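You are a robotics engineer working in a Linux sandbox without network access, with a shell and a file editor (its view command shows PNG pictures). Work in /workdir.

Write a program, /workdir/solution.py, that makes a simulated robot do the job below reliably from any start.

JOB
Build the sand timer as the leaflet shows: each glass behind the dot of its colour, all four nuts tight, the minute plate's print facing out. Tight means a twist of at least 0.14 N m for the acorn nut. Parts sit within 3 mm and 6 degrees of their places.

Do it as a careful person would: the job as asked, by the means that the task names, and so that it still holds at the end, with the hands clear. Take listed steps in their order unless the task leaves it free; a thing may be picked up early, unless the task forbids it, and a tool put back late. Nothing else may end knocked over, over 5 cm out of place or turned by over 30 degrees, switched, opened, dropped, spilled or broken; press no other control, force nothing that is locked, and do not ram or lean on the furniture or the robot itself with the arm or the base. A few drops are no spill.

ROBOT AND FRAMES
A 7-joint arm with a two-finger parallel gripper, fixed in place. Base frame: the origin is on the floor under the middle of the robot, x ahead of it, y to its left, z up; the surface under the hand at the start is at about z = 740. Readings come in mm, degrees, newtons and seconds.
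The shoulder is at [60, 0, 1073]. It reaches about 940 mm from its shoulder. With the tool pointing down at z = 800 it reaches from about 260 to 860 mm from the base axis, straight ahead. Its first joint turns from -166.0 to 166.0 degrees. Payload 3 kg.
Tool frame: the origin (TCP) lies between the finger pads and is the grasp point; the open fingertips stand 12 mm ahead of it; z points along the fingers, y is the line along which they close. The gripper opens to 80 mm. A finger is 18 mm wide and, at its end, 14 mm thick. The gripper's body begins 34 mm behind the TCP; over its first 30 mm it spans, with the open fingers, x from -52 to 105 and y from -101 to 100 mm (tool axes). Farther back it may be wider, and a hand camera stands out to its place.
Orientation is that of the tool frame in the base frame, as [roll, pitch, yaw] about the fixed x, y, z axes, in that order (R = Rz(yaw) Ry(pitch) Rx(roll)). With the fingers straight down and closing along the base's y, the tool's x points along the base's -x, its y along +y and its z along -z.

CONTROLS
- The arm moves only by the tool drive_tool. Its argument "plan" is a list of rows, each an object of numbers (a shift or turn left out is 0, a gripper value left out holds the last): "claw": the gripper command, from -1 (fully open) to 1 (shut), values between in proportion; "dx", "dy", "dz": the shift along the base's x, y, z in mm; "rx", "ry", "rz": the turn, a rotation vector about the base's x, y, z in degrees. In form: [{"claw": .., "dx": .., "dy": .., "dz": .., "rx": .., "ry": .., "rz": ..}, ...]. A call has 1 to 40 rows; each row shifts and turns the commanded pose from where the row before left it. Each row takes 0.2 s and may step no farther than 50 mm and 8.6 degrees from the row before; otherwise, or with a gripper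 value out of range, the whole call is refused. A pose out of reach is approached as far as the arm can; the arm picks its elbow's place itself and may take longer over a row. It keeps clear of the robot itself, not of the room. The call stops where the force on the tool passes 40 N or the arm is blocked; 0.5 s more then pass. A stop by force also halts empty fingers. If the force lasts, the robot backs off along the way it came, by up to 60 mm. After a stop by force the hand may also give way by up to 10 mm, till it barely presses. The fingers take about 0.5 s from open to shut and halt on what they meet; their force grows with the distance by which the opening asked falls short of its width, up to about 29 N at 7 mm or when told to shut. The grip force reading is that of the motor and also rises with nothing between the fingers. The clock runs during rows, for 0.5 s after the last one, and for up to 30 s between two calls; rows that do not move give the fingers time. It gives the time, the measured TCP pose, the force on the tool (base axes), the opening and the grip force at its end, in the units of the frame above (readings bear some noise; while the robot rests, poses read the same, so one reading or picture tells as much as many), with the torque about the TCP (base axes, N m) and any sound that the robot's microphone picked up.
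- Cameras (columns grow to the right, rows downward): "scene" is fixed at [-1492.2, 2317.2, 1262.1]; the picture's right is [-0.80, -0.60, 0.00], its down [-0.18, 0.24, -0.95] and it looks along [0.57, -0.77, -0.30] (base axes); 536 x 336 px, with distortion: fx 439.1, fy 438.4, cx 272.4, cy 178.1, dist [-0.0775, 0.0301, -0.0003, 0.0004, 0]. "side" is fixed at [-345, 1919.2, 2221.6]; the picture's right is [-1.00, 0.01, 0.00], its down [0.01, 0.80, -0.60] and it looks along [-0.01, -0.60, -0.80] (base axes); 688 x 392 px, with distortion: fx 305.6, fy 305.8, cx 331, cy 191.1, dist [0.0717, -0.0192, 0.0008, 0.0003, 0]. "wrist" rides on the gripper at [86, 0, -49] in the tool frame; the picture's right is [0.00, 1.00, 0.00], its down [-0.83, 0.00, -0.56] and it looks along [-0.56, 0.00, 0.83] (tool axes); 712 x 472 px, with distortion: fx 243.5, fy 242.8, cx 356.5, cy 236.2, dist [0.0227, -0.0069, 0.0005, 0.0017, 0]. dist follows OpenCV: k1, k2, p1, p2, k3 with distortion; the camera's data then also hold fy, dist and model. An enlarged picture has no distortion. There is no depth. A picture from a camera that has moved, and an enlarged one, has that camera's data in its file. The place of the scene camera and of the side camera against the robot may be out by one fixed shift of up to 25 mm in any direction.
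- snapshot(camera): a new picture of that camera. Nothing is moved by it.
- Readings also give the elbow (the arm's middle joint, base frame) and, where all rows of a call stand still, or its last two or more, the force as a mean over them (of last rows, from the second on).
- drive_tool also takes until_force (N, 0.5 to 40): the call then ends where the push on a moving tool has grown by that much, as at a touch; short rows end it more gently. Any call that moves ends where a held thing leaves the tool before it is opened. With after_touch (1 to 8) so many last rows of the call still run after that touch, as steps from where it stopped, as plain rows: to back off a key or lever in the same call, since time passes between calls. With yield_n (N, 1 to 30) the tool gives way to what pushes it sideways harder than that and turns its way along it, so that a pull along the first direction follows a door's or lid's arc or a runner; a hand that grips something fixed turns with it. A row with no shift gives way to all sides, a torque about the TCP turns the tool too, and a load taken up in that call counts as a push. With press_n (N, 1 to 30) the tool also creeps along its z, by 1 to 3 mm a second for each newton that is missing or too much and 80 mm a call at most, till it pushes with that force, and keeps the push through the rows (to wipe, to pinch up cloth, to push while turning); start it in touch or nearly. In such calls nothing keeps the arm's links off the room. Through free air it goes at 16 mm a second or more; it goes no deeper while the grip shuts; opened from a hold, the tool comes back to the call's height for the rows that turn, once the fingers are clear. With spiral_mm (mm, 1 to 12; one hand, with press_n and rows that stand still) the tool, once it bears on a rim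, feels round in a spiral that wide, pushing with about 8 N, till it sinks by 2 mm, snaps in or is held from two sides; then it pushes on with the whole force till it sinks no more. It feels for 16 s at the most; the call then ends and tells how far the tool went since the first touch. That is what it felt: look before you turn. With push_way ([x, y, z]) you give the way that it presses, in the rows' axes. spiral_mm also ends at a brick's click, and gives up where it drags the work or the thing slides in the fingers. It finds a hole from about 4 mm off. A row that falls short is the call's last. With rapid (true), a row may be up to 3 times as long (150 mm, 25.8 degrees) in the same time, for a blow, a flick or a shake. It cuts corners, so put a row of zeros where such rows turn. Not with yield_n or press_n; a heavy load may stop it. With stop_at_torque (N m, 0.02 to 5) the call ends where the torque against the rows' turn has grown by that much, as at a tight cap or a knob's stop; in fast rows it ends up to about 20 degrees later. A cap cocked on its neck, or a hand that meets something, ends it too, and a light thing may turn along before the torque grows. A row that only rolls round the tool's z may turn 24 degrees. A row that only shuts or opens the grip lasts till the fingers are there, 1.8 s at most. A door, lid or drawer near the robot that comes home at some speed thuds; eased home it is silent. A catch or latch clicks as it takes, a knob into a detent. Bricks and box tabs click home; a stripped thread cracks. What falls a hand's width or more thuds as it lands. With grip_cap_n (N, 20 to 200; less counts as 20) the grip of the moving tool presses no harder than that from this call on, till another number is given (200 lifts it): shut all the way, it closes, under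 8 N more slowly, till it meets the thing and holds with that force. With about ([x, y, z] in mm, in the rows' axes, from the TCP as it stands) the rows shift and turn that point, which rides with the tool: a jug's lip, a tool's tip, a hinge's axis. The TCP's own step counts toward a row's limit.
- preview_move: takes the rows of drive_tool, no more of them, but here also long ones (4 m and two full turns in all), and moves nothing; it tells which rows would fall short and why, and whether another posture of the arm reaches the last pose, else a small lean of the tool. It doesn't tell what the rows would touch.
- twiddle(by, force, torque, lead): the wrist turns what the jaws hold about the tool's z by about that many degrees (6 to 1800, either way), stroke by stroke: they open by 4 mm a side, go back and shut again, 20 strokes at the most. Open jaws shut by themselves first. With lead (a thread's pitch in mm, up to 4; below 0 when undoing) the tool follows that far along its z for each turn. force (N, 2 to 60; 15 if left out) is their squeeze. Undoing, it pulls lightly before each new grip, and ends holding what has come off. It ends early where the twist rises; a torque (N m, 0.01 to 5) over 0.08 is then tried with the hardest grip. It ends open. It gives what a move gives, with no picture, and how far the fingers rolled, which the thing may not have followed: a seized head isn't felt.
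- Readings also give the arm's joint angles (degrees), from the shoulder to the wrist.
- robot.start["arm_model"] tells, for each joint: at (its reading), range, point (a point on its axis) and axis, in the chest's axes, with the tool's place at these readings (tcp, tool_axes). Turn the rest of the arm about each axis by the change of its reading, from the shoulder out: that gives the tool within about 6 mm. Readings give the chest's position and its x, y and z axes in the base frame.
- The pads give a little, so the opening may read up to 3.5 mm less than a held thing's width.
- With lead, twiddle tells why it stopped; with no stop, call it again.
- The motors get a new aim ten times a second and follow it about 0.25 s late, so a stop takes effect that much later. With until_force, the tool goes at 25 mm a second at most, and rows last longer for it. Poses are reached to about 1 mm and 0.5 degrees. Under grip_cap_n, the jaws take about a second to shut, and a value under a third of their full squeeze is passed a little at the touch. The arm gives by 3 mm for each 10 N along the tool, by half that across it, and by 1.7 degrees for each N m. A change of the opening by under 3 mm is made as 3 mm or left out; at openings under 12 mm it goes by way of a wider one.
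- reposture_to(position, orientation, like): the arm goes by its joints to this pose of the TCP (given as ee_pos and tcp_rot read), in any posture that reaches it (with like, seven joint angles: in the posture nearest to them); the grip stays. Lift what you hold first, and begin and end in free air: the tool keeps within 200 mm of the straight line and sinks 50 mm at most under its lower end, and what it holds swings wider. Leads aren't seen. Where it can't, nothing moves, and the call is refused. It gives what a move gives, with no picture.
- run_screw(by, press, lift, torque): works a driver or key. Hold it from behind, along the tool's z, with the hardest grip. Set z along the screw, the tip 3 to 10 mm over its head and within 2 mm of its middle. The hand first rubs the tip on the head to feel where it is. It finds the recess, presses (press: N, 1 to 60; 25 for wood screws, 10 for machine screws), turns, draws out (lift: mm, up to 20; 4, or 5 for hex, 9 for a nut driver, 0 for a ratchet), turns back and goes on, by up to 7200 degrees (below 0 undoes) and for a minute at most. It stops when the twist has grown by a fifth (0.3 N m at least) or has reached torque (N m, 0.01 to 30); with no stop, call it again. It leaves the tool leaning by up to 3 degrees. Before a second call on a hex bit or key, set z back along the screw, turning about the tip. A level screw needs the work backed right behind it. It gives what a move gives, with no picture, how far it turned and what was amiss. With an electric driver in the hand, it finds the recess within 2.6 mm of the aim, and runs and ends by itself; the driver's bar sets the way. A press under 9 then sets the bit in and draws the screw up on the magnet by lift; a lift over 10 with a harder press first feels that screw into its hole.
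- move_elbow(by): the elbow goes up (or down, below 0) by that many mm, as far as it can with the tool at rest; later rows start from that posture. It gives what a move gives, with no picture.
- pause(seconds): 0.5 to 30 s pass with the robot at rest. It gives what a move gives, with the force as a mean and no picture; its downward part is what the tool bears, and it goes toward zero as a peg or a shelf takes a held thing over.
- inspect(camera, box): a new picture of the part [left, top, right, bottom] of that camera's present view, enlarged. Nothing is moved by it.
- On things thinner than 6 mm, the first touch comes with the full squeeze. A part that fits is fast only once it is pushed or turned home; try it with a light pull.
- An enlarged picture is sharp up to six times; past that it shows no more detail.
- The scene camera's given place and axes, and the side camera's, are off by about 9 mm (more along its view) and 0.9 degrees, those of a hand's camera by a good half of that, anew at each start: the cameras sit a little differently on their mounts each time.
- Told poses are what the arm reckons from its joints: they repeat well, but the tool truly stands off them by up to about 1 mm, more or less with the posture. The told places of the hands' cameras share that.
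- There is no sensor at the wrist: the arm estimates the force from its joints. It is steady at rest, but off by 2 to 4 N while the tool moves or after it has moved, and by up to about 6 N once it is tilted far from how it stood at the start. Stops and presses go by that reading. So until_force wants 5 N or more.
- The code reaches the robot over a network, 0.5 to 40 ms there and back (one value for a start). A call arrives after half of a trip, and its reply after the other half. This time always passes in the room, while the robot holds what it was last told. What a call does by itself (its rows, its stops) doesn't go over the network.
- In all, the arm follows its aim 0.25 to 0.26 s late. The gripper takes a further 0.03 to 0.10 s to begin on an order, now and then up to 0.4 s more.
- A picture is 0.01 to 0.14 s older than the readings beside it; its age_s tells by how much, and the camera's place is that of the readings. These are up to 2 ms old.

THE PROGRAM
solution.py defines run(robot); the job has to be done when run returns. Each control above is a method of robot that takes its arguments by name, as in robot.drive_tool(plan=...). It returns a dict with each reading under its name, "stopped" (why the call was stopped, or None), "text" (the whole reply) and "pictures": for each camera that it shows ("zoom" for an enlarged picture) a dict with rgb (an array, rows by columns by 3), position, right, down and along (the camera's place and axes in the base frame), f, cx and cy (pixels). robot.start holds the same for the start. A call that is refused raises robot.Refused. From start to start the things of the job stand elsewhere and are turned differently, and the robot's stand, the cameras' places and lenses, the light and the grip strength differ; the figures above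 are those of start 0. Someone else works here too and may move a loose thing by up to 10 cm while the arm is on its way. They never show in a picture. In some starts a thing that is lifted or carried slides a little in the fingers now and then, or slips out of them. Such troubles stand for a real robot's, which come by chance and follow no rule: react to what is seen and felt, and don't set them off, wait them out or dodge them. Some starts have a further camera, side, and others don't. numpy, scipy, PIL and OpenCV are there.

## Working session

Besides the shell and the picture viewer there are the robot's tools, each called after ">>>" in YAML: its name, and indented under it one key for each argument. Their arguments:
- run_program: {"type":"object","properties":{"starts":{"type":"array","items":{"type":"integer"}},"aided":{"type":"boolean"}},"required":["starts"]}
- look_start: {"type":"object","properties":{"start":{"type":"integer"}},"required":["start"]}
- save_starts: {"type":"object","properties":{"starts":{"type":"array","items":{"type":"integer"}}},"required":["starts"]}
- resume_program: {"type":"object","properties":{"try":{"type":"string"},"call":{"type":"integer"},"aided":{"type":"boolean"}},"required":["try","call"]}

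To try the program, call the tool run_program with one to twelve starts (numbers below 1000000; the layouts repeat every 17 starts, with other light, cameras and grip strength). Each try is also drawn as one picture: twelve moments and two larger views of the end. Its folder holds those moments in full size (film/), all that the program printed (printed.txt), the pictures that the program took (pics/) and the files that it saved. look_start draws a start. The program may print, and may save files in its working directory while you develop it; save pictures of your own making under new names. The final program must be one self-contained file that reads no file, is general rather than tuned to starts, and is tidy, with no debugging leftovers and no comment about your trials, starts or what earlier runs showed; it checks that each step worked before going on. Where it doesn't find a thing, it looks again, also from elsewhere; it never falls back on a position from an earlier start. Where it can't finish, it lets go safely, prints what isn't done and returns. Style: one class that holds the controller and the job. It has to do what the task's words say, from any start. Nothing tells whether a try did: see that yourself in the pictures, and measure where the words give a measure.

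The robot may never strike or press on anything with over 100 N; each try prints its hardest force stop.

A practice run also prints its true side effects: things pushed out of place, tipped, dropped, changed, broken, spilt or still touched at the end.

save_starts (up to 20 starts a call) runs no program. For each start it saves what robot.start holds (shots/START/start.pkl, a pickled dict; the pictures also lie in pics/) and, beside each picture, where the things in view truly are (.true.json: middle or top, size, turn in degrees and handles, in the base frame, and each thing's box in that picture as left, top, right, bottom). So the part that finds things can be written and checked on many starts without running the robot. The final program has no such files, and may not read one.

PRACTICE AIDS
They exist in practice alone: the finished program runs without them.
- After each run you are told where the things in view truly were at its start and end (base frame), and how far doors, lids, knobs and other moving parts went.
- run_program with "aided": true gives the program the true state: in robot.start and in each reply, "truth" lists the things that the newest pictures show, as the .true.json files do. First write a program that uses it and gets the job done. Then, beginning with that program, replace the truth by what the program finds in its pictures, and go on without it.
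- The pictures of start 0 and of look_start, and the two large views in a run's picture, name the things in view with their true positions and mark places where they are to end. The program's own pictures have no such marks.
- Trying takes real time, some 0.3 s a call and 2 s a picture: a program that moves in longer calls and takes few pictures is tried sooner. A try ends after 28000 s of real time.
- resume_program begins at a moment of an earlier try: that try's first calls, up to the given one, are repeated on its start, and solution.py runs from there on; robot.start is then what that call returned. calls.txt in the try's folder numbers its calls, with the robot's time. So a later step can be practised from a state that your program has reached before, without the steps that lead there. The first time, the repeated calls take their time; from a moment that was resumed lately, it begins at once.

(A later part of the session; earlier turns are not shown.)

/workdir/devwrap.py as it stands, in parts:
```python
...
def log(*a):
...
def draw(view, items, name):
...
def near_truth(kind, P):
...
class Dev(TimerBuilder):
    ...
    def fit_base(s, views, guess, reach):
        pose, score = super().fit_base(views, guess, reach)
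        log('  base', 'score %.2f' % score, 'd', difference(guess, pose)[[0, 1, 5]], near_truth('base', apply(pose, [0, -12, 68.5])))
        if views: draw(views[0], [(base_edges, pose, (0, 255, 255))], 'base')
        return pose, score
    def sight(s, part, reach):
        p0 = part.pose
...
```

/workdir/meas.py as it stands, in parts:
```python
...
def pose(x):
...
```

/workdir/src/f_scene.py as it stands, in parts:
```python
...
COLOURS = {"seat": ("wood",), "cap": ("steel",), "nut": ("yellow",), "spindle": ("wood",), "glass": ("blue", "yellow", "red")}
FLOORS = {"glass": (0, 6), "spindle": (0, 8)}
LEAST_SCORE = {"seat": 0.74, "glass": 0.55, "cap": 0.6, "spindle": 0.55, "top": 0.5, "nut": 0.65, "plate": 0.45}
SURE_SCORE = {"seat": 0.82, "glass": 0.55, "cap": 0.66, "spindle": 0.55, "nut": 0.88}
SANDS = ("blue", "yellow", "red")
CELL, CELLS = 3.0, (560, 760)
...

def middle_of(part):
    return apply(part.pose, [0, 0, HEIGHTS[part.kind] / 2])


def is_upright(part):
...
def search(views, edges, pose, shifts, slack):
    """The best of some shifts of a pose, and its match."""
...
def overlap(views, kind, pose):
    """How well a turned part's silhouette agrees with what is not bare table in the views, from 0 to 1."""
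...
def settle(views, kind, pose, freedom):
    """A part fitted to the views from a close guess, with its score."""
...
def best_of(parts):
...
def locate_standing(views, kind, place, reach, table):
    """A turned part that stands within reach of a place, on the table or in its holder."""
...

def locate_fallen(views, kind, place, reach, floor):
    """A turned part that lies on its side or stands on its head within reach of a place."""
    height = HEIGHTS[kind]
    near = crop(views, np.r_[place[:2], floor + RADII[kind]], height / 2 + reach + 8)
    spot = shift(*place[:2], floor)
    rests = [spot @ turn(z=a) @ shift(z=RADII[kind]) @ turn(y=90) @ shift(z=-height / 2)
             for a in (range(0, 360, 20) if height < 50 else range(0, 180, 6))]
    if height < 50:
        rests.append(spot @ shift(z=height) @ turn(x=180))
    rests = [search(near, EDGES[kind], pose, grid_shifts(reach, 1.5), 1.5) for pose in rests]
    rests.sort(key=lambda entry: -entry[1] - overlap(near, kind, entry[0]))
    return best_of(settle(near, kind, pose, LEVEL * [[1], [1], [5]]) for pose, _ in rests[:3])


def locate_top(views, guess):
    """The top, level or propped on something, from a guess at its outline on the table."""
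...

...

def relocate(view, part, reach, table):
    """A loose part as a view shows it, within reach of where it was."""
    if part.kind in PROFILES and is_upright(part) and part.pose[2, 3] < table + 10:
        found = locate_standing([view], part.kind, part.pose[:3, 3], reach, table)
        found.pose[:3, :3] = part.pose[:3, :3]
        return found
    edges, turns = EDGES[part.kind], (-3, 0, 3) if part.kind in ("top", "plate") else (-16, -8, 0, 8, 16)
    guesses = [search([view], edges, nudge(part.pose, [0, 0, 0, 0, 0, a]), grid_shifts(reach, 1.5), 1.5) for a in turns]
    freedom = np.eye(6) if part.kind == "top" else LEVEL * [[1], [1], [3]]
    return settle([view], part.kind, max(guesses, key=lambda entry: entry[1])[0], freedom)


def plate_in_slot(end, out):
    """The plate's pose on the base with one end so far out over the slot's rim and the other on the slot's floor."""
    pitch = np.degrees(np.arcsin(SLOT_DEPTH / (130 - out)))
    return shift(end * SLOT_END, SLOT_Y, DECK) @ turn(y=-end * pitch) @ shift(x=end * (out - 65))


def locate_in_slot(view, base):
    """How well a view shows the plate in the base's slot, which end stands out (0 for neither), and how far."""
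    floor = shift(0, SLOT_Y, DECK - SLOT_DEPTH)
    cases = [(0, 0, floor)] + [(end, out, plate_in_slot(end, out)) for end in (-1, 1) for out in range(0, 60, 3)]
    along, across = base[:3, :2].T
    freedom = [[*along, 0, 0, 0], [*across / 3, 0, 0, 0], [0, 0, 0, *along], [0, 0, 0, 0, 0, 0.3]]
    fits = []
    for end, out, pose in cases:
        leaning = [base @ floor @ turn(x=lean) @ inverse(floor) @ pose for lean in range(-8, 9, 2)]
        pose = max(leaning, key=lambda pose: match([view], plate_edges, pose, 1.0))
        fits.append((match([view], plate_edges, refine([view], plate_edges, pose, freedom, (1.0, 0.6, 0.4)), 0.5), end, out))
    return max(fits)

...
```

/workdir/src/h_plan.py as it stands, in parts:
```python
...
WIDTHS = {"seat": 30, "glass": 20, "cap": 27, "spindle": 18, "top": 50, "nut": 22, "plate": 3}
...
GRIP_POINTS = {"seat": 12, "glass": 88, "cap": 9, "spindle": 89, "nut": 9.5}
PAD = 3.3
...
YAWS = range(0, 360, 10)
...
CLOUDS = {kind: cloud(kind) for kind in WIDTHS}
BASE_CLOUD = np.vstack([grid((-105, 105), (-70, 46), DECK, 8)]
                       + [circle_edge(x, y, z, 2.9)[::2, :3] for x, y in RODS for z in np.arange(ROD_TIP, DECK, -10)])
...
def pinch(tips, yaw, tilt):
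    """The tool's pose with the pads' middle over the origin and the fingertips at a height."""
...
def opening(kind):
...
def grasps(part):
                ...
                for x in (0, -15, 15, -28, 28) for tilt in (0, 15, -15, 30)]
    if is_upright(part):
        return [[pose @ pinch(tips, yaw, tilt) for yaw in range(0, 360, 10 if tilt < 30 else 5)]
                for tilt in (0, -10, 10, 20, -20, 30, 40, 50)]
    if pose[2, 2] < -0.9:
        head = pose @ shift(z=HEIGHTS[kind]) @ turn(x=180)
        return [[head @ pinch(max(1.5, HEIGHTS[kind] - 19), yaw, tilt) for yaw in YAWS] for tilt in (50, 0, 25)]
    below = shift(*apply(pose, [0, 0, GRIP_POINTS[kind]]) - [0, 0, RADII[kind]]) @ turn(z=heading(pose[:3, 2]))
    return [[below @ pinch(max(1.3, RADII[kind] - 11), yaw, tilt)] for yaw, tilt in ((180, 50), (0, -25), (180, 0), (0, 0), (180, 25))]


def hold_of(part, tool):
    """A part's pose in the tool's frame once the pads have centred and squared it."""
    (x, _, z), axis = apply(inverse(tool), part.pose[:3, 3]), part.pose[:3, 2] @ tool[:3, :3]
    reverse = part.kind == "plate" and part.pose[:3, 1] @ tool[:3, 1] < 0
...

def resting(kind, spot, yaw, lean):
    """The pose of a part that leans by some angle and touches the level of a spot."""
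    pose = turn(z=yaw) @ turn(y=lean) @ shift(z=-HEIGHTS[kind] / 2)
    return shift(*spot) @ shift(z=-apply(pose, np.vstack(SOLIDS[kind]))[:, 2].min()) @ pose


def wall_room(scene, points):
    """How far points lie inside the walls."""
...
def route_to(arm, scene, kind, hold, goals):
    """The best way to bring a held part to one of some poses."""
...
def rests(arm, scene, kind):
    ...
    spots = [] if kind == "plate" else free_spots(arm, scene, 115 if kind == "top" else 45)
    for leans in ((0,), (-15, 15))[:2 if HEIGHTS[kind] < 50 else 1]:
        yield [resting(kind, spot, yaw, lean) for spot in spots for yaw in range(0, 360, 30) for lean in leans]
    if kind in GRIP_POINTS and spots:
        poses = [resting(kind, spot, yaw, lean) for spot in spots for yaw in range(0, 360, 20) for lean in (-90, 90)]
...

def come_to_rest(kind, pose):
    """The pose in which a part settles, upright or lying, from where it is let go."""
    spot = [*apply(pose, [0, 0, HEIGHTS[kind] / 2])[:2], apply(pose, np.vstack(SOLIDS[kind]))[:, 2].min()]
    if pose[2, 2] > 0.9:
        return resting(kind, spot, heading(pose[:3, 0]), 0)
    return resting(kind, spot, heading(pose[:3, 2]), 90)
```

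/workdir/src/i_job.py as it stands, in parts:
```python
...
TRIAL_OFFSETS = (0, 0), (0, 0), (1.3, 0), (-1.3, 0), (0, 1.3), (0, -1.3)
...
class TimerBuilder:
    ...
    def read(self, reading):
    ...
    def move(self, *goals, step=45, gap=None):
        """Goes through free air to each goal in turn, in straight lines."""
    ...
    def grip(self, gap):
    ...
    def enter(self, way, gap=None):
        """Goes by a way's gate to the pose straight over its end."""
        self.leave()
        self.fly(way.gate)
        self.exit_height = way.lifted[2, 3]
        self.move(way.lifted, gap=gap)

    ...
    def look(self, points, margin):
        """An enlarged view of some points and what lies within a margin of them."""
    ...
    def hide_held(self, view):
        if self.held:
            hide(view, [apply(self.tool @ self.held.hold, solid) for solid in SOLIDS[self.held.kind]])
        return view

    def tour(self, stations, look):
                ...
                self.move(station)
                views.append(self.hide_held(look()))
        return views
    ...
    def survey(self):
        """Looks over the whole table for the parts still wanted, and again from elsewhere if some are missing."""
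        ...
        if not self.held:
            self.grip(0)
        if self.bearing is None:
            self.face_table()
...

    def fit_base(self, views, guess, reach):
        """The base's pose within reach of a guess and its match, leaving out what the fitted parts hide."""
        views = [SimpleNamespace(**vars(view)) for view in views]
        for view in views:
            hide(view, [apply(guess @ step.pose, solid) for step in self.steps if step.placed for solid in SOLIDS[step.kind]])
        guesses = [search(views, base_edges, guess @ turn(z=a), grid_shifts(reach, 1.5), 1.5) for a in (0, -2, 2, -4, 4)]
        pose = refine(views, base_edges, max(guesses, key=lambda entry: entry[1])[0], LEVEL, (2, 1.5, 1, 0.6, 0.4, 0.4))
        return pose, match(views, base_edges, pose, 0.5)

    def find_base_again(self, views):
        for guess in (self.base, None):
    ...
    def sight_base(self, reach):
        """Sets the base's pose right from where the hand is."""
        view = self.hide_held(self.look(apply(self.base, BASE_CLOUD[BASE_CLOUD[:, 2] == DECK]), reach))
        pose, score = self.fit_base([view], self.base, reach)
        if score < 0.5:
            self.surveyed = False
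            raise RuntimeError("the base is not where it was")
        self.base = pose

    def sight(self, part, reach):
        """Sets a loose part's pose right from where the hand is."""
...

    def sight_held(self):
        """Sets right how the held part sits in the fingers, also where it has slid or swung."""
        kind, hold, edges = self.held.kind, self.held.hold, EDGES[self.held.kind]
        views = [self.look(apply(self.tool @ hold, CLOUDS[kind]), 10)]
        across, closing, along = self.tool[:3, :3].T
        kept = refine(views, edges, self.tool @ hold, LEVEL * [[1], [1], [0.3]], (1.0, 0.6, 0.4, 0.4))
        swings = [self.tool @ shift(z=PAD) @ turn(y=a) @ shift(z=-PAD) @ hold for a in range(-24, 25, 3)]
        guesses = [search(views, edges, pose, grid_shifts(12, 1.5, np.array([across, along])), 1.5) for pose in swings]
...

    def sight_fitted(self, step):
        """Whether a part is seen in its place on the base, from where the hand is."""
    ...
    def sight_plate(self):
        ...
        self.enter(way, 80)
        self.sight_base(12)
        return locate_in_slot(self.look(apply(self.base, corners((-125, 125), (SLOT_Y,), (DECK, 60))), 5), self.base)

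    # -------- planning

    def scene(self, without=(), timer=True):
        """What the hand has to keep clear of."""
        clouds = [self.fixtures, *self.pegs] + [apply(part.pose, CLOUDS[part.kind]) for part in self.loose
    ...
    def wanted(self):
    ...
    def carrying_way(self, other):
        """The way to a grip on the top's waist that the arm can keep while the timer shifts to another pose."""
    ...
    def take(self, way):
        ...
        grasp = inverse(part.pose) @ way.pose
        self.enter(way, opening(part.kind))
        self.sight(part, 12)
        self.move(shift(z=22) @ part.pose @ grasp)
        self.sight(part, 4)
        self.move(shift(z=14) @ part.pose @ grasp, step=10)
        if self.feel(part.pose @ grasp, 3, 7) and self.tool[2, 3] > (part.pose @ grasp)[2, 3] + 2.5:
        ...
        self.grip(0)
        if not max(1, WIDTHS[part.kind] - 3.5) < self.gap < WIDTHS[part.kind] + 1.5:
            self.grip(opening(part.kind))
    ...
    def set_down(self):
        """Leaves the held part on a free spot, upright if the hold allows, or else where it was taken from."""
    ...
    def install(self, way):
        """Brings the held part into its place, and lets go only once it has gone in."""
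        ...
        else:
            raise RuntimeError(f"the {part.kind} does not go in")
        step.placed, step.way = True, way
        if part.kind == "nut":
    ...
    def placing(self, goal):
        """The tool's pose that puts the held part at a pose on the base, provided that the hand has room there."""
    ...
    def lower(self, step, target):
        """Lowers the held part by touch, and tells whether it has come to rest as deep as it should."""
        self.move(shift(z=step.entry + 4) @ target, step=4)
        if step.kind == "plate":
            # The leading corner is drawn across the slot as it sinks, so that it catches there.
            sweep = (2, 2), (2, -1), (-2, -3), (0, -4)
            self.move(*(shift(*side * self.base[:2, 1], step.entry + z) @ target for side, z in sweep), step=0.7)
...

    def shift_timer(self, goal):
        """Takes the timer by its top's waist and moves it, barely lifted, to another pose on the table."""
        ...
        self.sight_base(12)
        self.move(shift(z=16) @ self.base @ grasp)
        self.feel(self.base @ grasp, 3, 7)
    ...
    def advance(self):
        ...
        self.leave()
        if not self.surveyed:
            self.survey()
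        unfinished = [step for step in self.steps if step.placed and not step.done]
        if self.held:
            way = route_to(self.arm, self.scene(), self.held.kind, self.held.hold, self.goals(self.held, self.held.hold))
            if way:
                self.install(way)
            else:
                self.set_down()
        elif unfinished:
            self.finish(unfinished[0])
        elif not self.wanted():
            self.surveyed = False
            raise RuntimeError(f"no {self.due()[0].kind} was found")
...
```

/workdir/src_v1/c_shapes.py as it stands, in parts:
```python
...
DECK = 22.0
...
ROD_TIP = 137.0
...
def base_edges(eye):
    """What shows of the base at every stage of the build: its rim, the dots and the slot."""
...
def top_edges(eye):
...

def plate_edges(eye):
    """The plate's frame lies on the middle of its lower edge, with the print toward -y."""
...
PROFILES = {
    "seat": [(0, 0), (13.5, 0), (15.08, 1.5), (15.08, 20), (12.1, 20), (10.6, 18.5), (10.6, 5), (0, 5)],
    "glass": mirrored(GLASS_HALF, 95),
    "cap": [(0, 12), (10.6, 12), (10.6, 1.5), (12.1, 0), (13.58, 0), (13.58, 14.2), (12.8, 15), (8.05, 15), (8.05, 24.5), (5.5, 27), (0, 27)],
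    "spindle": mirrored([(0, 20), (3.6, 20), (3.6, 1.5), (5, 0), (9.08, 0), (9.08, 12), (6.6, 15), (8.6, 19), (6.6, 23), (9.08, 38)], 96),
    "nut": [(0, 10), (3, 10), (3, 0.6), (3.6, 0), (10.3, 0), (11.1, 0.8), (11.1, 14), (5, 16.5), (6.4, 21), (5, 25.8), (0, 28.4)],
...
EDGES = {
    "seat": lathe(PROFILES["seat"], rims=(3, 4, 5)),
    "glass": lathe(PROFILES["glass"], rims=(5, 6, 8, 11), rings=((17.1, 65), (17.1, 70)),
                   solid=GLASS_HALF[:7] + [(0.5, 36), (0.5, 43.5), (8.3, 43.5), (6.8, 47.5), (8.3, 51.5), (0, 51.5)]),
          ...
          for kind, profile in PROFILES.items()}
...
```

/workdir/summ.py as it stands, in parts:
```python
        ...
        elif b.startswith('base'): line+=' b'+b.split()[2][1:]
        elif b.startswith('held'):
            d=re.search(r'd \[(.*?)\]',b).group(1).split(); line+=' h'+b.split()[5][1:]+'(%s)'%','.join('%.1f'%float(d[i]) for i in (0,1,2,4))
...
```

View /workdir/runs/017_start18/film.png

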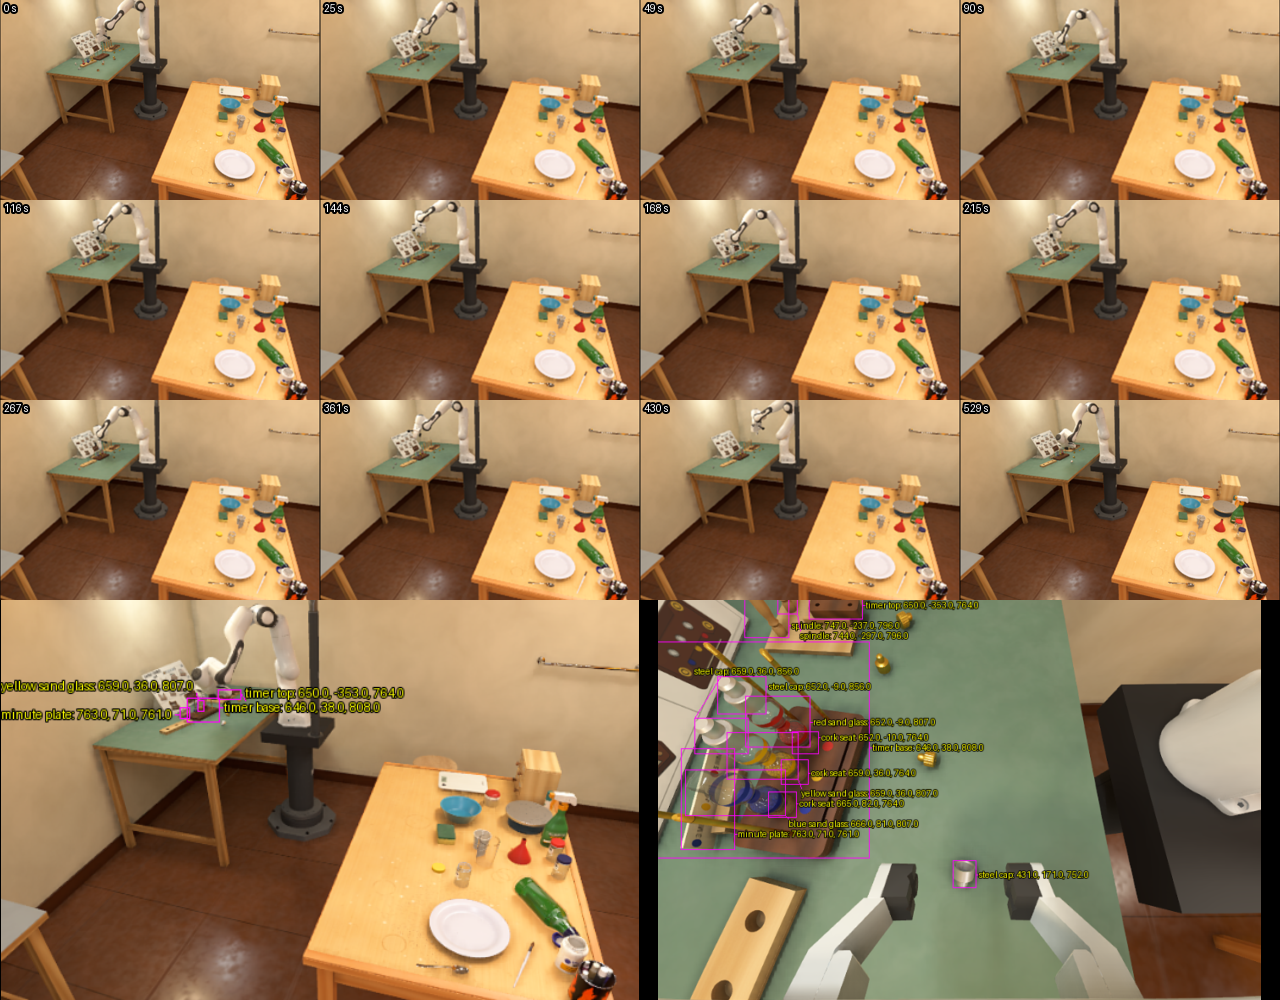

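```bash
cd /workdir && cp -r src src_v2 && python - <<'EOF'
import re
def sub(f,a,b,n=1):
    s=open(f).read(); assert s.count(a)>=1,(f,a); open(f,'w').write(s.replace(a,b) if n==0 else s.replace(a,b,n))
F='src/f_scene.py'; H='src/h_plan.py'; I='src/i_job.py'; C='src/c_shapes.py'
# rest poses
s=open(H).read()
a=s.index('def resting('); b=s.index('def wall_room(')
rest=s[a:b]; open(H,'w').write(s[:a]+s[b:])
sub(F,'def middle_of(part):',rest+'def middle_of(part):')
sub(F,'''FLOORS = {"glass": (0, 6), "spindle": (0, 8)}
''','''FLOORS = {"glass": (0, 6), "spindle": (0, 8)}
# The leans in which a part that is not upright may come to rest.
LEANS = {"seat": (90, 180), "glass": (90,), "cap": (90, 118, 180), "spindle": (90,), "nut": (90, 117)}
''')
s=open(F).read()
a=s.index('def locate_fallen('); b=s.index('def locate_top(')
s=s[:a]+'''def locate_fallen(views, kind, place, reach, floor):
    """A turned part that lies or stands on its head within reach of a place; for a glass that is the sand's place."""
    height = HEIGHTS[kind]
    near = crop(views, np.r_[place[:2], floor + RADII[kind]], height * (0.8 if kind == "glass" else 0.5) + reach + 8)
    yaws = {"glass": range(0, 360, 6), "spindle": range(0, 180, 6)}.get(kind, range(0, 360, 20))
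    rests = [resting(kind, [*place[:2], floor], yaw, lean) @ shift(z=24 * (kind == "glass"))
             for lean in LEANS[kind] for yaw in (yaws if lean < 180 else [0])]
    rests = [search(near, EDGES[kind], pose, grid_shifts(reach, 1.5), 1.5) for pose in rests]
    rests.sort(key=lambda entry: -entry[1] - overlap(near, kind, entry[0]))
    return best_of(settle(near, kind, pose, LEVEL * [[1], [1], [5]]) for pose, _ in rests[:4])


'''+s[b:]
a=s.index('def relocate('); b=s.index('def plate_in_slot(')
s=s[:a]+'''def relocate(view, part, reach, table):
    """A loose part as a view shows it, within reach of where it was."""
    if part.kind in PROFILES and not is_upright(part) and HEIGHTS[part.kind] < 50:
        return locate_fallen([view], part.kind, middle_of(part), reach, foot_of(part.kind, part.pose))
    if part.kind in PROFILES and is_upright(part) and part.pose[2, 3] < table + 10:
        found = locate_standing([view], part.kind, part.pose[:3, 3], reach, table)
        found.pose[:3, :3] = part.pose[:3, :3]
        return found
    edges, turns = EDGES[part.kind], (-3, 0, 3) if part.kind in ("top", "plate") else (-8, -4, 0, 4, 8)
    guesses = [search([view], edges, nudge(part.pose, [0, 0, 0, 0, 0, a]), grid_shifts(reach, 1.5), 1.5) for a in turns]
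    freedom = np.eye(6) if part.kind == "top" else LEVEL * [[1], [1], [3]]
    return settle([view], part.kind, max(guesses, key=lambda entry: entry[1])[0], freedom)


def locate_held(view, kind, tool, hold):
    """The pose of a held part as a view shows it, also where it has slid or swung in the fingers."""
    edges, (across, closing, along) = EDGES[kind], tool[:3, :3].T
    freedom, rolls, trust = np.eye(6), (0, -5, 5), 0.05
    if kind == "plate":
        freedom, rolls, trust = LEVEL * [[1], [1], [0.3]], (0,), 0.15
    swings = [tool @ shift(z=PAD) @ turn(roll, a) @ shift(z=-PAD) @ hold for roll in rolls for a in range(-24, 25, 4)]
    guesses = [search([view], edges, pose, grid_shifts(9, 1.5, np.array([across, along])), 1.5) for pose in swings]
    guesses.sort(key=lambda entry: -entry[1])
    poses = [refine([view], edges, pose, freedom) for pose in [tool @ hold] + [pose for pose, _ in guesses[:4]]]
    scores = [match([view], edges, pose, 0.5) for pose in poses]
    scores[0] += trust
    return poses[np.argmax(scores)]


'''+s[b:]
open(F,'w').write(s)
sub(F,'''def resting(kind, spot, yaw, lean):''','''def foot_of(kind, pose):
    """The height of a part's lowest point."""
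    return apply(pose, np.vstack(SOLIDS[kind]))[:, 2].min()


def resting(kind, spot, yaw, lean):''')
sub(F,'shift(z=-apply(pose, np.vstack(SOLIDS[kind]))[:, 2].min()) @ pose','shift(z=-foot_of(kind, pose)) @ pose')
s=open(I).read()
a=s.index('    def sight_held('); b=s.index('    def sight_fitted(')
s=s[:a]+'''    def sight_held(self):
        """Sets right how the held part sits in the fingers."""
        part = self.held
        view = self.look(apply(self.tool @ part.hold, CLOUDS[part.kind]), 10)
        part.hold = inverse(self.tool) @ locate_held(view, part.kind, self.tool, part.hold)

'''+s[b:]
open(I,'w').write(s)
sub(I,"pose = refine(views, base_edges, max(guesses, key=lambda entry: entry[1])[0], LEVEL, (2, 1.5, 1, 0.6, 0.4, 0.4))",
"pose = refine(views, base_edges, max(guesses, key=lambda entry: entry[1])[0], np.eye(6)[[0, 1, 2, 5]], (2, 1.5, 1, 0.6, 0.4, 0.4))")
sub(I,"        guesses = [search(views, base_edges, guess @ turn(z=a)","        guess = shift(z=self.table - guess[2, 3]) @ guess\n        guesses = [search(views, base_edges, guess @ turn(z=a)")
EOF
sed -n 1,60p exp13.py; grep -n "noscrew\|plate" exp12.py | head
```

```text
def run(robot):
    b=B(robot)
    k={522:0,391:1,397:2,450:3}[min((522,391,397,450),key=lambda x:abs(x+.4-robot.start['ee_pos'][0]))]
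    b.grip(0,tag='')
    def probe(yaw,xt,yt,rod,deep=108):
        T=W@shift(*rod,137)@turn(z=yaw+180)@DOWN@shift(-xt,-yt,0)
        b.go(shift(z=-28)@T,still=1)
        a=b.aim
        b.last=b.r.drive_tool(plan=[{'dz':-4}]*int((deep-28)/4),until_force=5)
        p=apply(inverse(b.T),apply(W,[*rod,137])); hit=bool(b.last['stopped'])
        b.aim=b.T if hit else shift(z=-4*int((deep-28)/4))@a
        print(xt,yt,'HIT' if hit else 'free',np.round(p,1))
        b.go(shift(z=-28)@T)
        return hit
    if k in(0,1):
        s=1 if k==0 else -1
        # camera side; tool x along base -x; tool y = DOWN keeps +y -> base y after yaw 180+180
        rod=(80,28*s)
        b.fly(W@shift(160,10*s,200)@turn(z=360)@DOWN)
        for xt in (38,50,65,80,95,104):
            for yt in (24,22,20,18,15,11,6,0):
                if probe(180,xt,yt*s,rod): break
        for xt in (112,108,104,90,75,60,45):
            probe(180,xt,0,rod)
    if k==2:
        for s in (1,-1):
            rod=(80,28*s)
            b.fly(W@shift(130,10*s,200)@turn(z=180)@DOWN)
            for xt in (-36,-48):
                for yt in (22,19,17,15,12,8,0):
                    if probe(0,xt,-yt*s,rod): break
        for xt in (-58,-55,-52,-40): probe(0,xt,0,rod)
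    if k==3:
        rod=(80,28)
        b.fly(W@shift(130,0,200)@turn(z=360)@DOWN)
        for yt in (40,):
            for xt in (36,34,32,30,28,26,24,22):
                probe(180,xt,yt,rod,deep=96)
        b.fly(W@shift(130,0,200)@turn(z=180)@DOWN)
        for xt in (36,34,32,30,28,26,24,22):
            probe(0,-xt,-40,rod,deep=96)
```

```bash
cd /workdir && for r in 005 006 007 010 011 012; do echo $r $(ls runs/${r}_start0/pics | wc -l) $(grep -c twiddle runs/${r}_start0/calls.txt) $(wc -l < runs/${r}_start0/calls.txt); done; ls runs/011_start0/pics runs/010_start0/pics | grep png | head -80
```

```text
005 22 0 44
006 58 0 54
007 48 0 145
010 28 4 144
011 104 3 224
012 46 10 203
116_zoom.png
119_zoom.png
120_zoom.png
124_zoom.png
132_zoom.png
138_zoom.png
141_zoom.png
144_zoom.png
160_zoom.png
163_zoom.png
166_zoom.png
169_zoom.png
172_zoom.png
174_zoom.png
139_zoom.png
142_zoom.png
147_zoom.png
152_zoom.png
155_zoom.png
158_zoom.png
159_zoom.png
163_zoom.png
165_zoom.png
167_zoom.png
169_zoom.png
171_zoom.png
173_zoom.png
175_zoom.png
177_zoom.png
179_zoom.png
181_zoom.png
183_zoom.png
185_zoom.png
190_zoom.png
192_zoom.png
194_zoom.png
196_zoom.png
198_zoom.png
200_zoom.png
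202_zoom.png
204_zoom.png
206_zoom.png
208_zoom.png
210_zoom.png
212_zoom.png
214_zoom.png
216_zoom.png
218_zoom.png
220_zoom.png
222_zoom.png
224_zoom.png
227_zoom.png
229_zoom.png
231_zoom.png
233_zoom.png
235_zoom.png
237_zoom.png
239_zoom.png
241_zoom.png
243_zoom.png
245_zoom.png
247_zoom.png
249_zoom.png
251_zoom.png
253_zoom.png
256_zoom.png
```

```bash
cd /workdir && python mont.py v/m.png 4 380 runs/010_start0/pics/*.png && ls runs/012_start0/pics/*.png | head -30
```

```text
runs/012_start0/pics/160_wrist.png
runs/012_start0/pics/165_wrist.png
runs/012_start0/pics/170_wrist.png
runs/012_start0/pics/172_wrist.png
runs/012_start0/pics/178_wrist.png
runs/012_start0/pics/180_wrist.png
runs/012_start0/pics/187_wrist.png
runs/012_start0/pics/189_wrist.png
runs/012_start0/pics/195_wrist.png
runs/012_start0/pics/197_wrist.png
runs/012_start0/pics/203_wrist.png
runs/012_start0/pics/209_wrist.png
runs/012_start0/pics/214_wrist.png
runs/012_start0/pics/216_wrist.png
runs/012_start0/pics/219_wrist.png
runs/012_start0/pics/221_wrist.png
runs/012_start0/pics/224_wrist.png
runs/012_start0/pics/226_wrist.png
runs/012_start0/pics/228_wrist.png
runs/012_start0/pics/232_wrist.png
runs/012_start0/pics/235_wrist.png
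runs/012_start0/pics/239_wrist.png
runs/012_start0/pics/241_wrist.png
```

View /workdir/v/m.png

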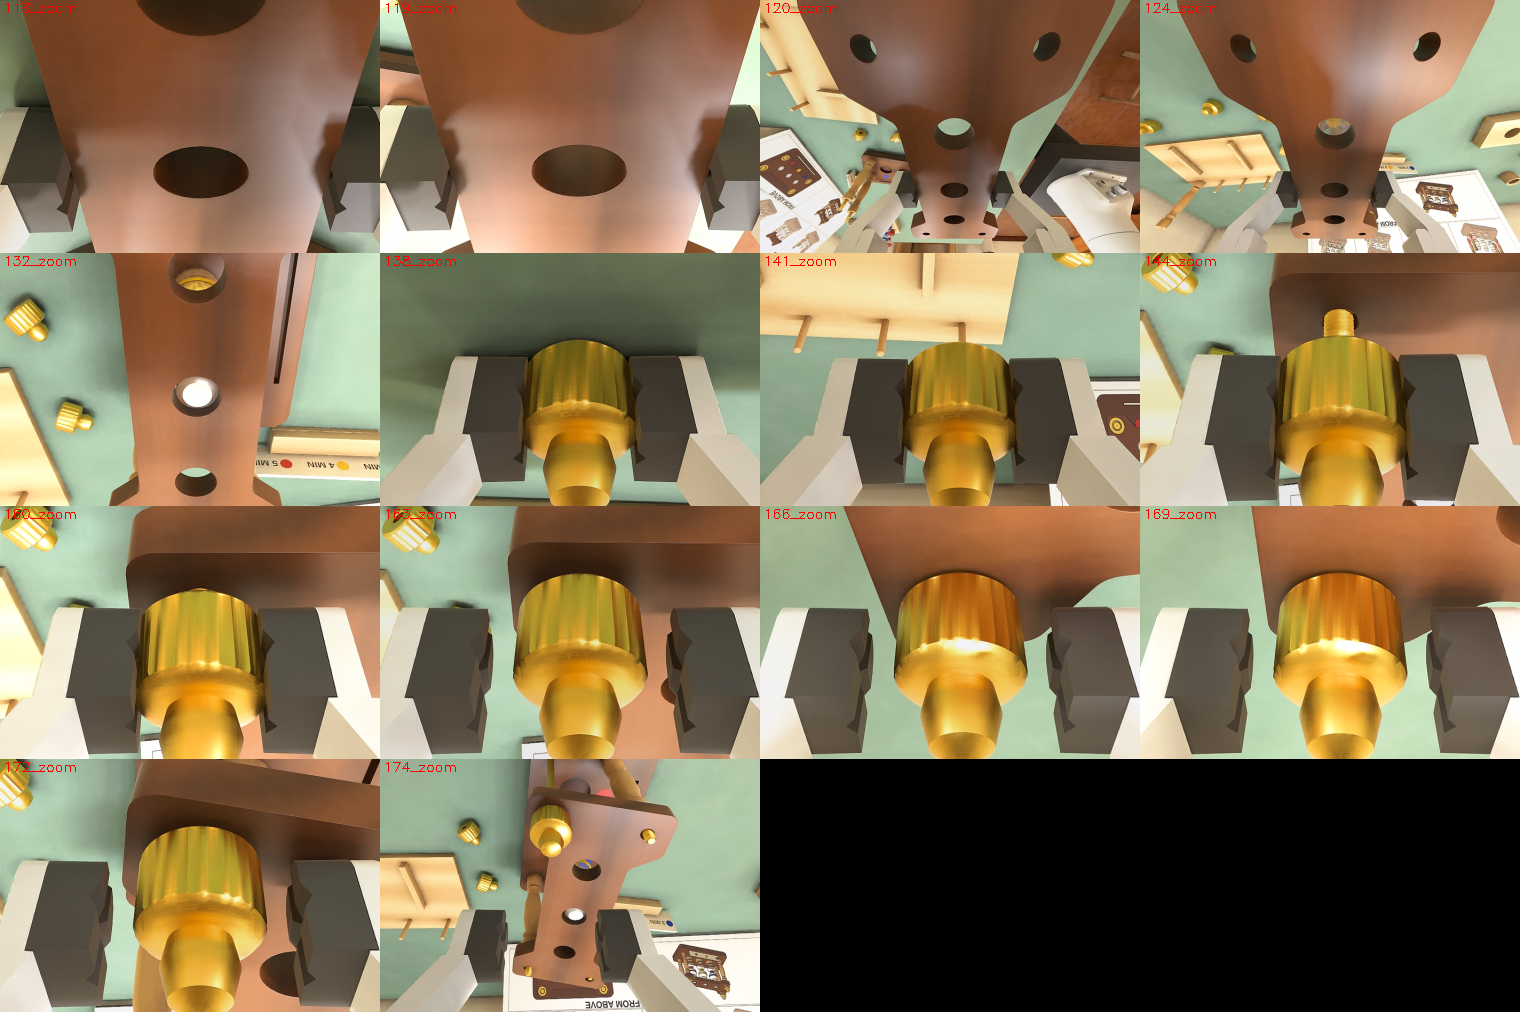

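```bash
cd /workdir && cat > ed.py <<'EOF'
F='/workdir/src/f_scene.py'; H='/workdir/src/h_plan.py'; I='/workdir/src/i_job.py'; C='/workdir/src/c_shapes.py'; D='/workdir/src/d_vision.py'; G='/workdir/src/g_arm.py'; W='/workdir/devwrap.py'
def sub(f,a,b):
    s=open(f).read(); assert s.count(a)==1,(f,a,s.count(a)); open(f,'w').write(s.replace(a,b))
def between(f,a,b,new):
    s=open(f).read(); i=s.index(a); j=s.index(b,i+1) if b else len(s); open(f,'w').write(s[:i]+new+s[j:])
EOF
python - <<'EOF'
from ed import *
sub(C,'''def plate_edges(eye):''','''def tip_edges(eye):
    """The end of a rod, in a frame on the table under it."""
    across = 2.9 * unit(np.cross(eye, [0, 0, 1]))
    flanks = [line_edge([0, 0, ROD_TIP - 6] + side * across, [0, 0, ROD_TIP - 1] + side * across, 0.5) for side in (-1, 1)]
    return np.vstack([circle_edge(0, 0, ROD_TIP, 2.5, 0.5)] + flanks)


def timer_edges(steps):
    """The edges that show of the base with the parts of some steps on it, as a function of the eye's place."""
    shapes = [apply(step.pose, np.vstack(SOLIDS[step.kind])) for step in steps]
    boxes = np.reshape([(shape.min(0), shape.max(0)) for shape in shapes], (-1, 2, 1, 3))
    tops = [step.pose[:3, 3] for step in steps if step.kind == "top"]

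    def edges(eye):
        rows = base_edges(eye)
        shares = (boxes - rows[:, :3]) / (eye - rows[:, :3] + 1e-9)
        enter, leave = shares.min(1).max(-1), shares.max(1).min(-1)
        rows = rows[~((enter < leave) & (leave > 0)).any(0)]
        return np.vstack([rows] + [top_edges(eye - place) + np.r_[place, 0, 0, 0] for place in tops])

    return edges


def plate_edges(eye):''')
between(I,'    def fit_base(','    def find_base_again(','''    def fit_base(self, views, guess, reach):
        """The base's pose within reach of a guess, and its match."""
        edges, guess = timer_edges([step for step in self.steps if step.placed]), shift(z=self.table - guess[2, 3]) @ guess
        guesses = [search(views, edges, guess @ turn(z=a), grid_shifts(reach, 1.5), 1.5) for a in (0, -2, 2, -4, 4)]
        pose = max(guesses, key=lambda entry: entry[1])[0]
        pose = refine(views, edges, pose, np.eye(6)[[0, 1, 2, 5]], (2, 1.5, 1, 0.6, 0.4, 0.4))
        return pose, match(views, edges, pose, 0.5)

''')
sub(I,'''        view = self.hide_held(self.look(apply(self.base, BASE_CLOUD[BASE_CLOUD[:, 2] == DECK]), reach))
''','''        shapes = [BASE_CLOUD[BASE_CLOUD[:, 2] == DECK]] + [apply(step.pose, CLOUDS["top"]) for step in self.steps
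                                                           if step.placed and step.kind == "top"]
        view = self.hide_held(self.look(apply(self.base, np.vstack(shapes)), reach))
''')
between(I,'    def sight(self','    def sight_held(','''    def sight_rod(self, step):
        """Sets the base's place right by the end of the rod that a nut is to go on."""
        rod = self.base @ shift(*step.pose[:2, 3])
        views = [self.hide_held(self.look(apply(rod, [[0, 0, ROD_TIP]]), 12))]
        pose = refine(views, tip_edges, search(views, tip_edges, rod, grid_shifts(2, 0.5), 0.5)[0], LEVEL[:2], (0.6, 0.4, 0.4))
        if match(views, tip_edges, pose) > 0.5:
            self.base = pose @ inverse(rod) @ self.base

    def sight(self, part, reach):
        """Sets a loose part's pose right from where the hand is, and tells whether it is turned as was thought."""
        found = relocate(self.look(apply(part.pose, CLOUDS[part.kind]), reach + 8), part, reach, self.table)
        if found.score < 0.5:
            self.surveyed = False
            raise RuntimeError(f"the {part.kind} is not where it was")
        turned = np.linalg.norm(difference(part.pose, found.pose)[3:])
        part.pose = found.pose
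        return turned < 15

''')
sub(I,'''        self.enter(way, opening(part.kind))
        self.sight(part, 12)
        self.move(shift(z=22) @ part.pose @ grasp)
        self.sight(part, 4)
''','''        if part.kind == "top":
            # Once held, the top hides the base.
            self.visit_top(self.carrying_way(self.base))
        self.enter(way, opening(part.kind))
        if not self.sight(part, 12):
            return
        self.move(shift(z=22) @ part.pose @ grasp)
        if not self.sight(part, 4):
            return
''')
sub(I,"if not max(1, WIDTHS[part.kind] - 3.5) < self.gap < WIDTHS[part.kind] + 1.5:","if not 0.5 * WIDTHS[part.kind] < self.gap < WIDTHS[part.kind] + 1.5:")
sub(I,'''            self.surveyed = False
            raise RuntimeError(f"the {part.kind} met something over its spot")''','''            self.fixtures = np.vstack([self.fixtures, apply(self.tool @ part.hold, CLOUDS[part.kind])])
            raise RuntimeError(f"the {part.kind} met something over its spot")''')
sub(I,'''        self.sight_base(12)
        self.sight_held()
        for x, y in TRIAL_OFFSETS:
            self.move(shift(z=step.entry + 10) @ self.placing(goal))
            self.sight_base(3)
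            self.sight_held()
''','''        if part.kind != "top":
            self.sight_base(12)
        self.sight_held()
        for x, y in TRIAL_OFFSETS:
            self.move(shift(z=step.entry + 10) @ self.placing(goal))
            if part.kind == "nut":
                self.sight_rod(step)
            elif part.kind != "top":
                self.sight_base(3)
            self.sight_held()
''')
sub(I,'''        else:
            raise RuntimeError(f"the {part.kind} does not go in")''','''        else:
            self.surveyed = False
            raise RuntimeError(f"the {part.kind} does not go in")''')
sub(I,'''        self.move(shift(z=step.entry + 4) @ target, step=4)
''','''        self.move(shift(z=step.entry + 4) @ target, step=4)
        target = shift(*self.aim[:2, 3] - self.tool[:2, 3]) @ target
        self.move(shift(z=step.entry + 3) @ target)
''')
between(I,'    def shift_timer(','        self.move(shift(z=16) @ self.base @ grasp)','''    def visit_top(self, way):
        """Brings the open hand over the top's place on the timer, and sights the base from there."""
        if not way:
            raise RuntimeError("there is no room over the timer")
        self.enter(way, opening("top"))
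        self.sight_base(12)

    def shift_timer(self, goal):
        """Takes the timer by its top's waist and moves it, barely lifted, to another pose on the table."""
        way = self.carrying_way(goal)
        grasp = inverse(self.base) @ way.pose
        self.visit_top(way)
''')
sub(I,'''        if not self.surveyed:
            self.survey()
        unfinished = [step for step in self.steps if step.placed and not step.done]
        if self.held:
            way = route_to(self.arm, self.scene(), self.held.kind, self.held.hold, self.goals(self.held, self.held.hold))
            if way:
                self.install(way)
            else:
                self.set_down()
''','''        unfinished = [step for step in self.steps if step.placed and not step.done]
        if self.held:
            goals = self.goals(self.held, self.held.hold) if self.surveyed else []
            way = route_to(self.arm, self.scene(), self.held.kind, self.held.hold, goals)
            if way:
                self.install(way)
            else:
                self.set_down()
        elif not self.surveyed:
            self.survey()
''')
sub(I,'''        self.leave()
        if not self.held:
            self.grip(0)
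        if self.bearing''','''        self.grip(0)
        if self.bearing''')
sub(I,'''        if self.held:
            wanted.remove((self.held.kind, self.held.colour))
''','')
sub(I,"views.append(self.hide_held(look()))","views.append(look())")
# grasps
between(H,'    if is_upright(part):\n        return [[pose @ pinch','def hold_of(','''    if is_upright(part):
        high = 16 if kind == "cap" else max(tips, 8)
        stances = [(tips, tilt) for tilt in (0, -10, 10, 20, -20, 30, 40, 50)] + [(high, 55)]
        return [[pose @ pinch(tips, yaw, tilt) for yaw in range(0, 360, 10 if tilt < 30 else 5)] for tips, tilt in stances]
    if pose[2, 2] < -0.9:
        head = pose @ shift(z=HEIGHTS[kind]) @ turn(x=180)
        return [[head @ pinch(max(1.5, HEIGHTS[kind] - 19), yaw, tilt) for yaw in YAWS] for tilt in (50, 0, 25)]
    point, floor = apply(pose, [0, 0, GRIP_POINTS[kind]]), foot_of(kind, pose)
    below, tips = shift(*point[:2], floor) @ turn(z=heading(pose[:3, 2])), max(1.3, point[2] - floor - 11)
    return [[below @ pinch(tips, yaw, tilt)] for yaw, tilt in ((180, 50), (0, -25), (180, 0), (0, 0), (180, 25))]


''')
sub(H,'''    for leans in ((0,), (-15, 15))[:2 if HEIGHTS[kind] < 50 else 1]:
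        yield [resting(kind, spot, yaw, lean) for spot in spots for yaw in range(0, 360, 30) for lean in leans]
''','''    for lean in (0, 15, 28, 39) if kind in ("seat", "cap", "nut") else (0,):
        yield [resting(kind, spot, yaw, side) for spot in spots for yaw in range(0, 360, 30) for side in {-lean, lean}]
''')
between(H,'def come_to_rest(',None,'''def come_to_rest(kind, pose):
    """The pose in which a part settles, upright or lying, from where it is let go."""
    spot = [*apply(pose, [0, 0, HEIGHTS[kind] / 2])[:2], foot_of(kind, pose)]
    if pose[2, 2] > 0.7:
        return resting(kind, spot, heading(pose[:3, 0]), 0)
    return resting(kind, spot, heading(pose[:3, 2]), 90)
''')
# dev wrapper
sub(W,"if views: draw(views[0], [(base_edges, pose, (0, 255, 255))], 'base')","if views: draw(views[0], [(timer_edges([x for x in s.steps if x.placed]), pose, (0, 255, 255))], 'base')")
sub(W,"'d', difference(guess, pose)[[0, 1, 5]],","'d', difference(guess, pose)[[0, 1, 2, 5]],")
sub(W,"    def sight(s, part, reach):","""    def sight_rod(s, step):
        b0 = s.base; super().sight_rod(step); rod = s.base @ shift(*step.pose[:2, 3])
        log('  rod %.2f' % match([s._v], tip_edges, rod), 'd', (s.base - b0)[:3, 3], near_truth('base', apply(s.base, [0, -12, 68.5])))
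        draw(s._v, [(tip_edges, rod, (255, 0, 0))], 'rod')
    def sight(s, part, reach):""")
EOF
sed -i "s/        elif b.startswith('held'):/        elif b.startswith('rod'): line+=' r'+b.split()[1][1:]+re.search(r'd (\\\\[.*?\\\\])',b).group(1).replace(' ',',')\n&/" summ.py; grep -n "rod" summ.py
./mk.sh "dict(troubles=5, save=True)"; python t18.py 0 11 2>&1 | tail -5
```

```text
13:        elif b.startswith('rod'): line+=' r'+b.split()[1][1:]+re.search(r'd (\[.*?\])',b).group(1).replace(' ',',')
1904 solution.py
The sand timer is built.
0 31s se+10/-9 se+10/-12 [se+30/-20^] se+0/-9 gl+0/-0 gl+0/-3 gl+0/-3 ca+0/-1 ca+0/-1 ca+0/-1 sp+0/-2 sp+0/-2 sp-10/-5 sp+0/-5 to+0/-1 nu+0/-1 nu+0/-1 SHIFT[ 0. 30.] [nu+0/-6_] [nu+50/-8^] nu+0/-1 SHIFT[ 0. 30.] [nu+25/-13^] nu+0/-1 SHIFT[15. 26.] pl+35/-17r0 x51 +29/-7
The sand timer is built.
11 25s se+0/-9 se+10/-9 se+10/-10 gl+0/-0 gl+0/-3 gl+0/-3 ca+0/-5 ca-10/-6 [ca+55/-15^] ca+0/-1 sp+0/-2 sp+0/-2 sp-10/-3 sp+20/-6 to+0/-7 [nu+50/-8^] nu+0/-1 [nu-25/-3^] nu+0/-1 SHIFT[26. 15.] [nu+50/-8^] nu+0/-1 SHIFT[26. 15.] [nu-25/-2^] nu+0/-1 pl+24/-23r13 x51 +19/-10
```

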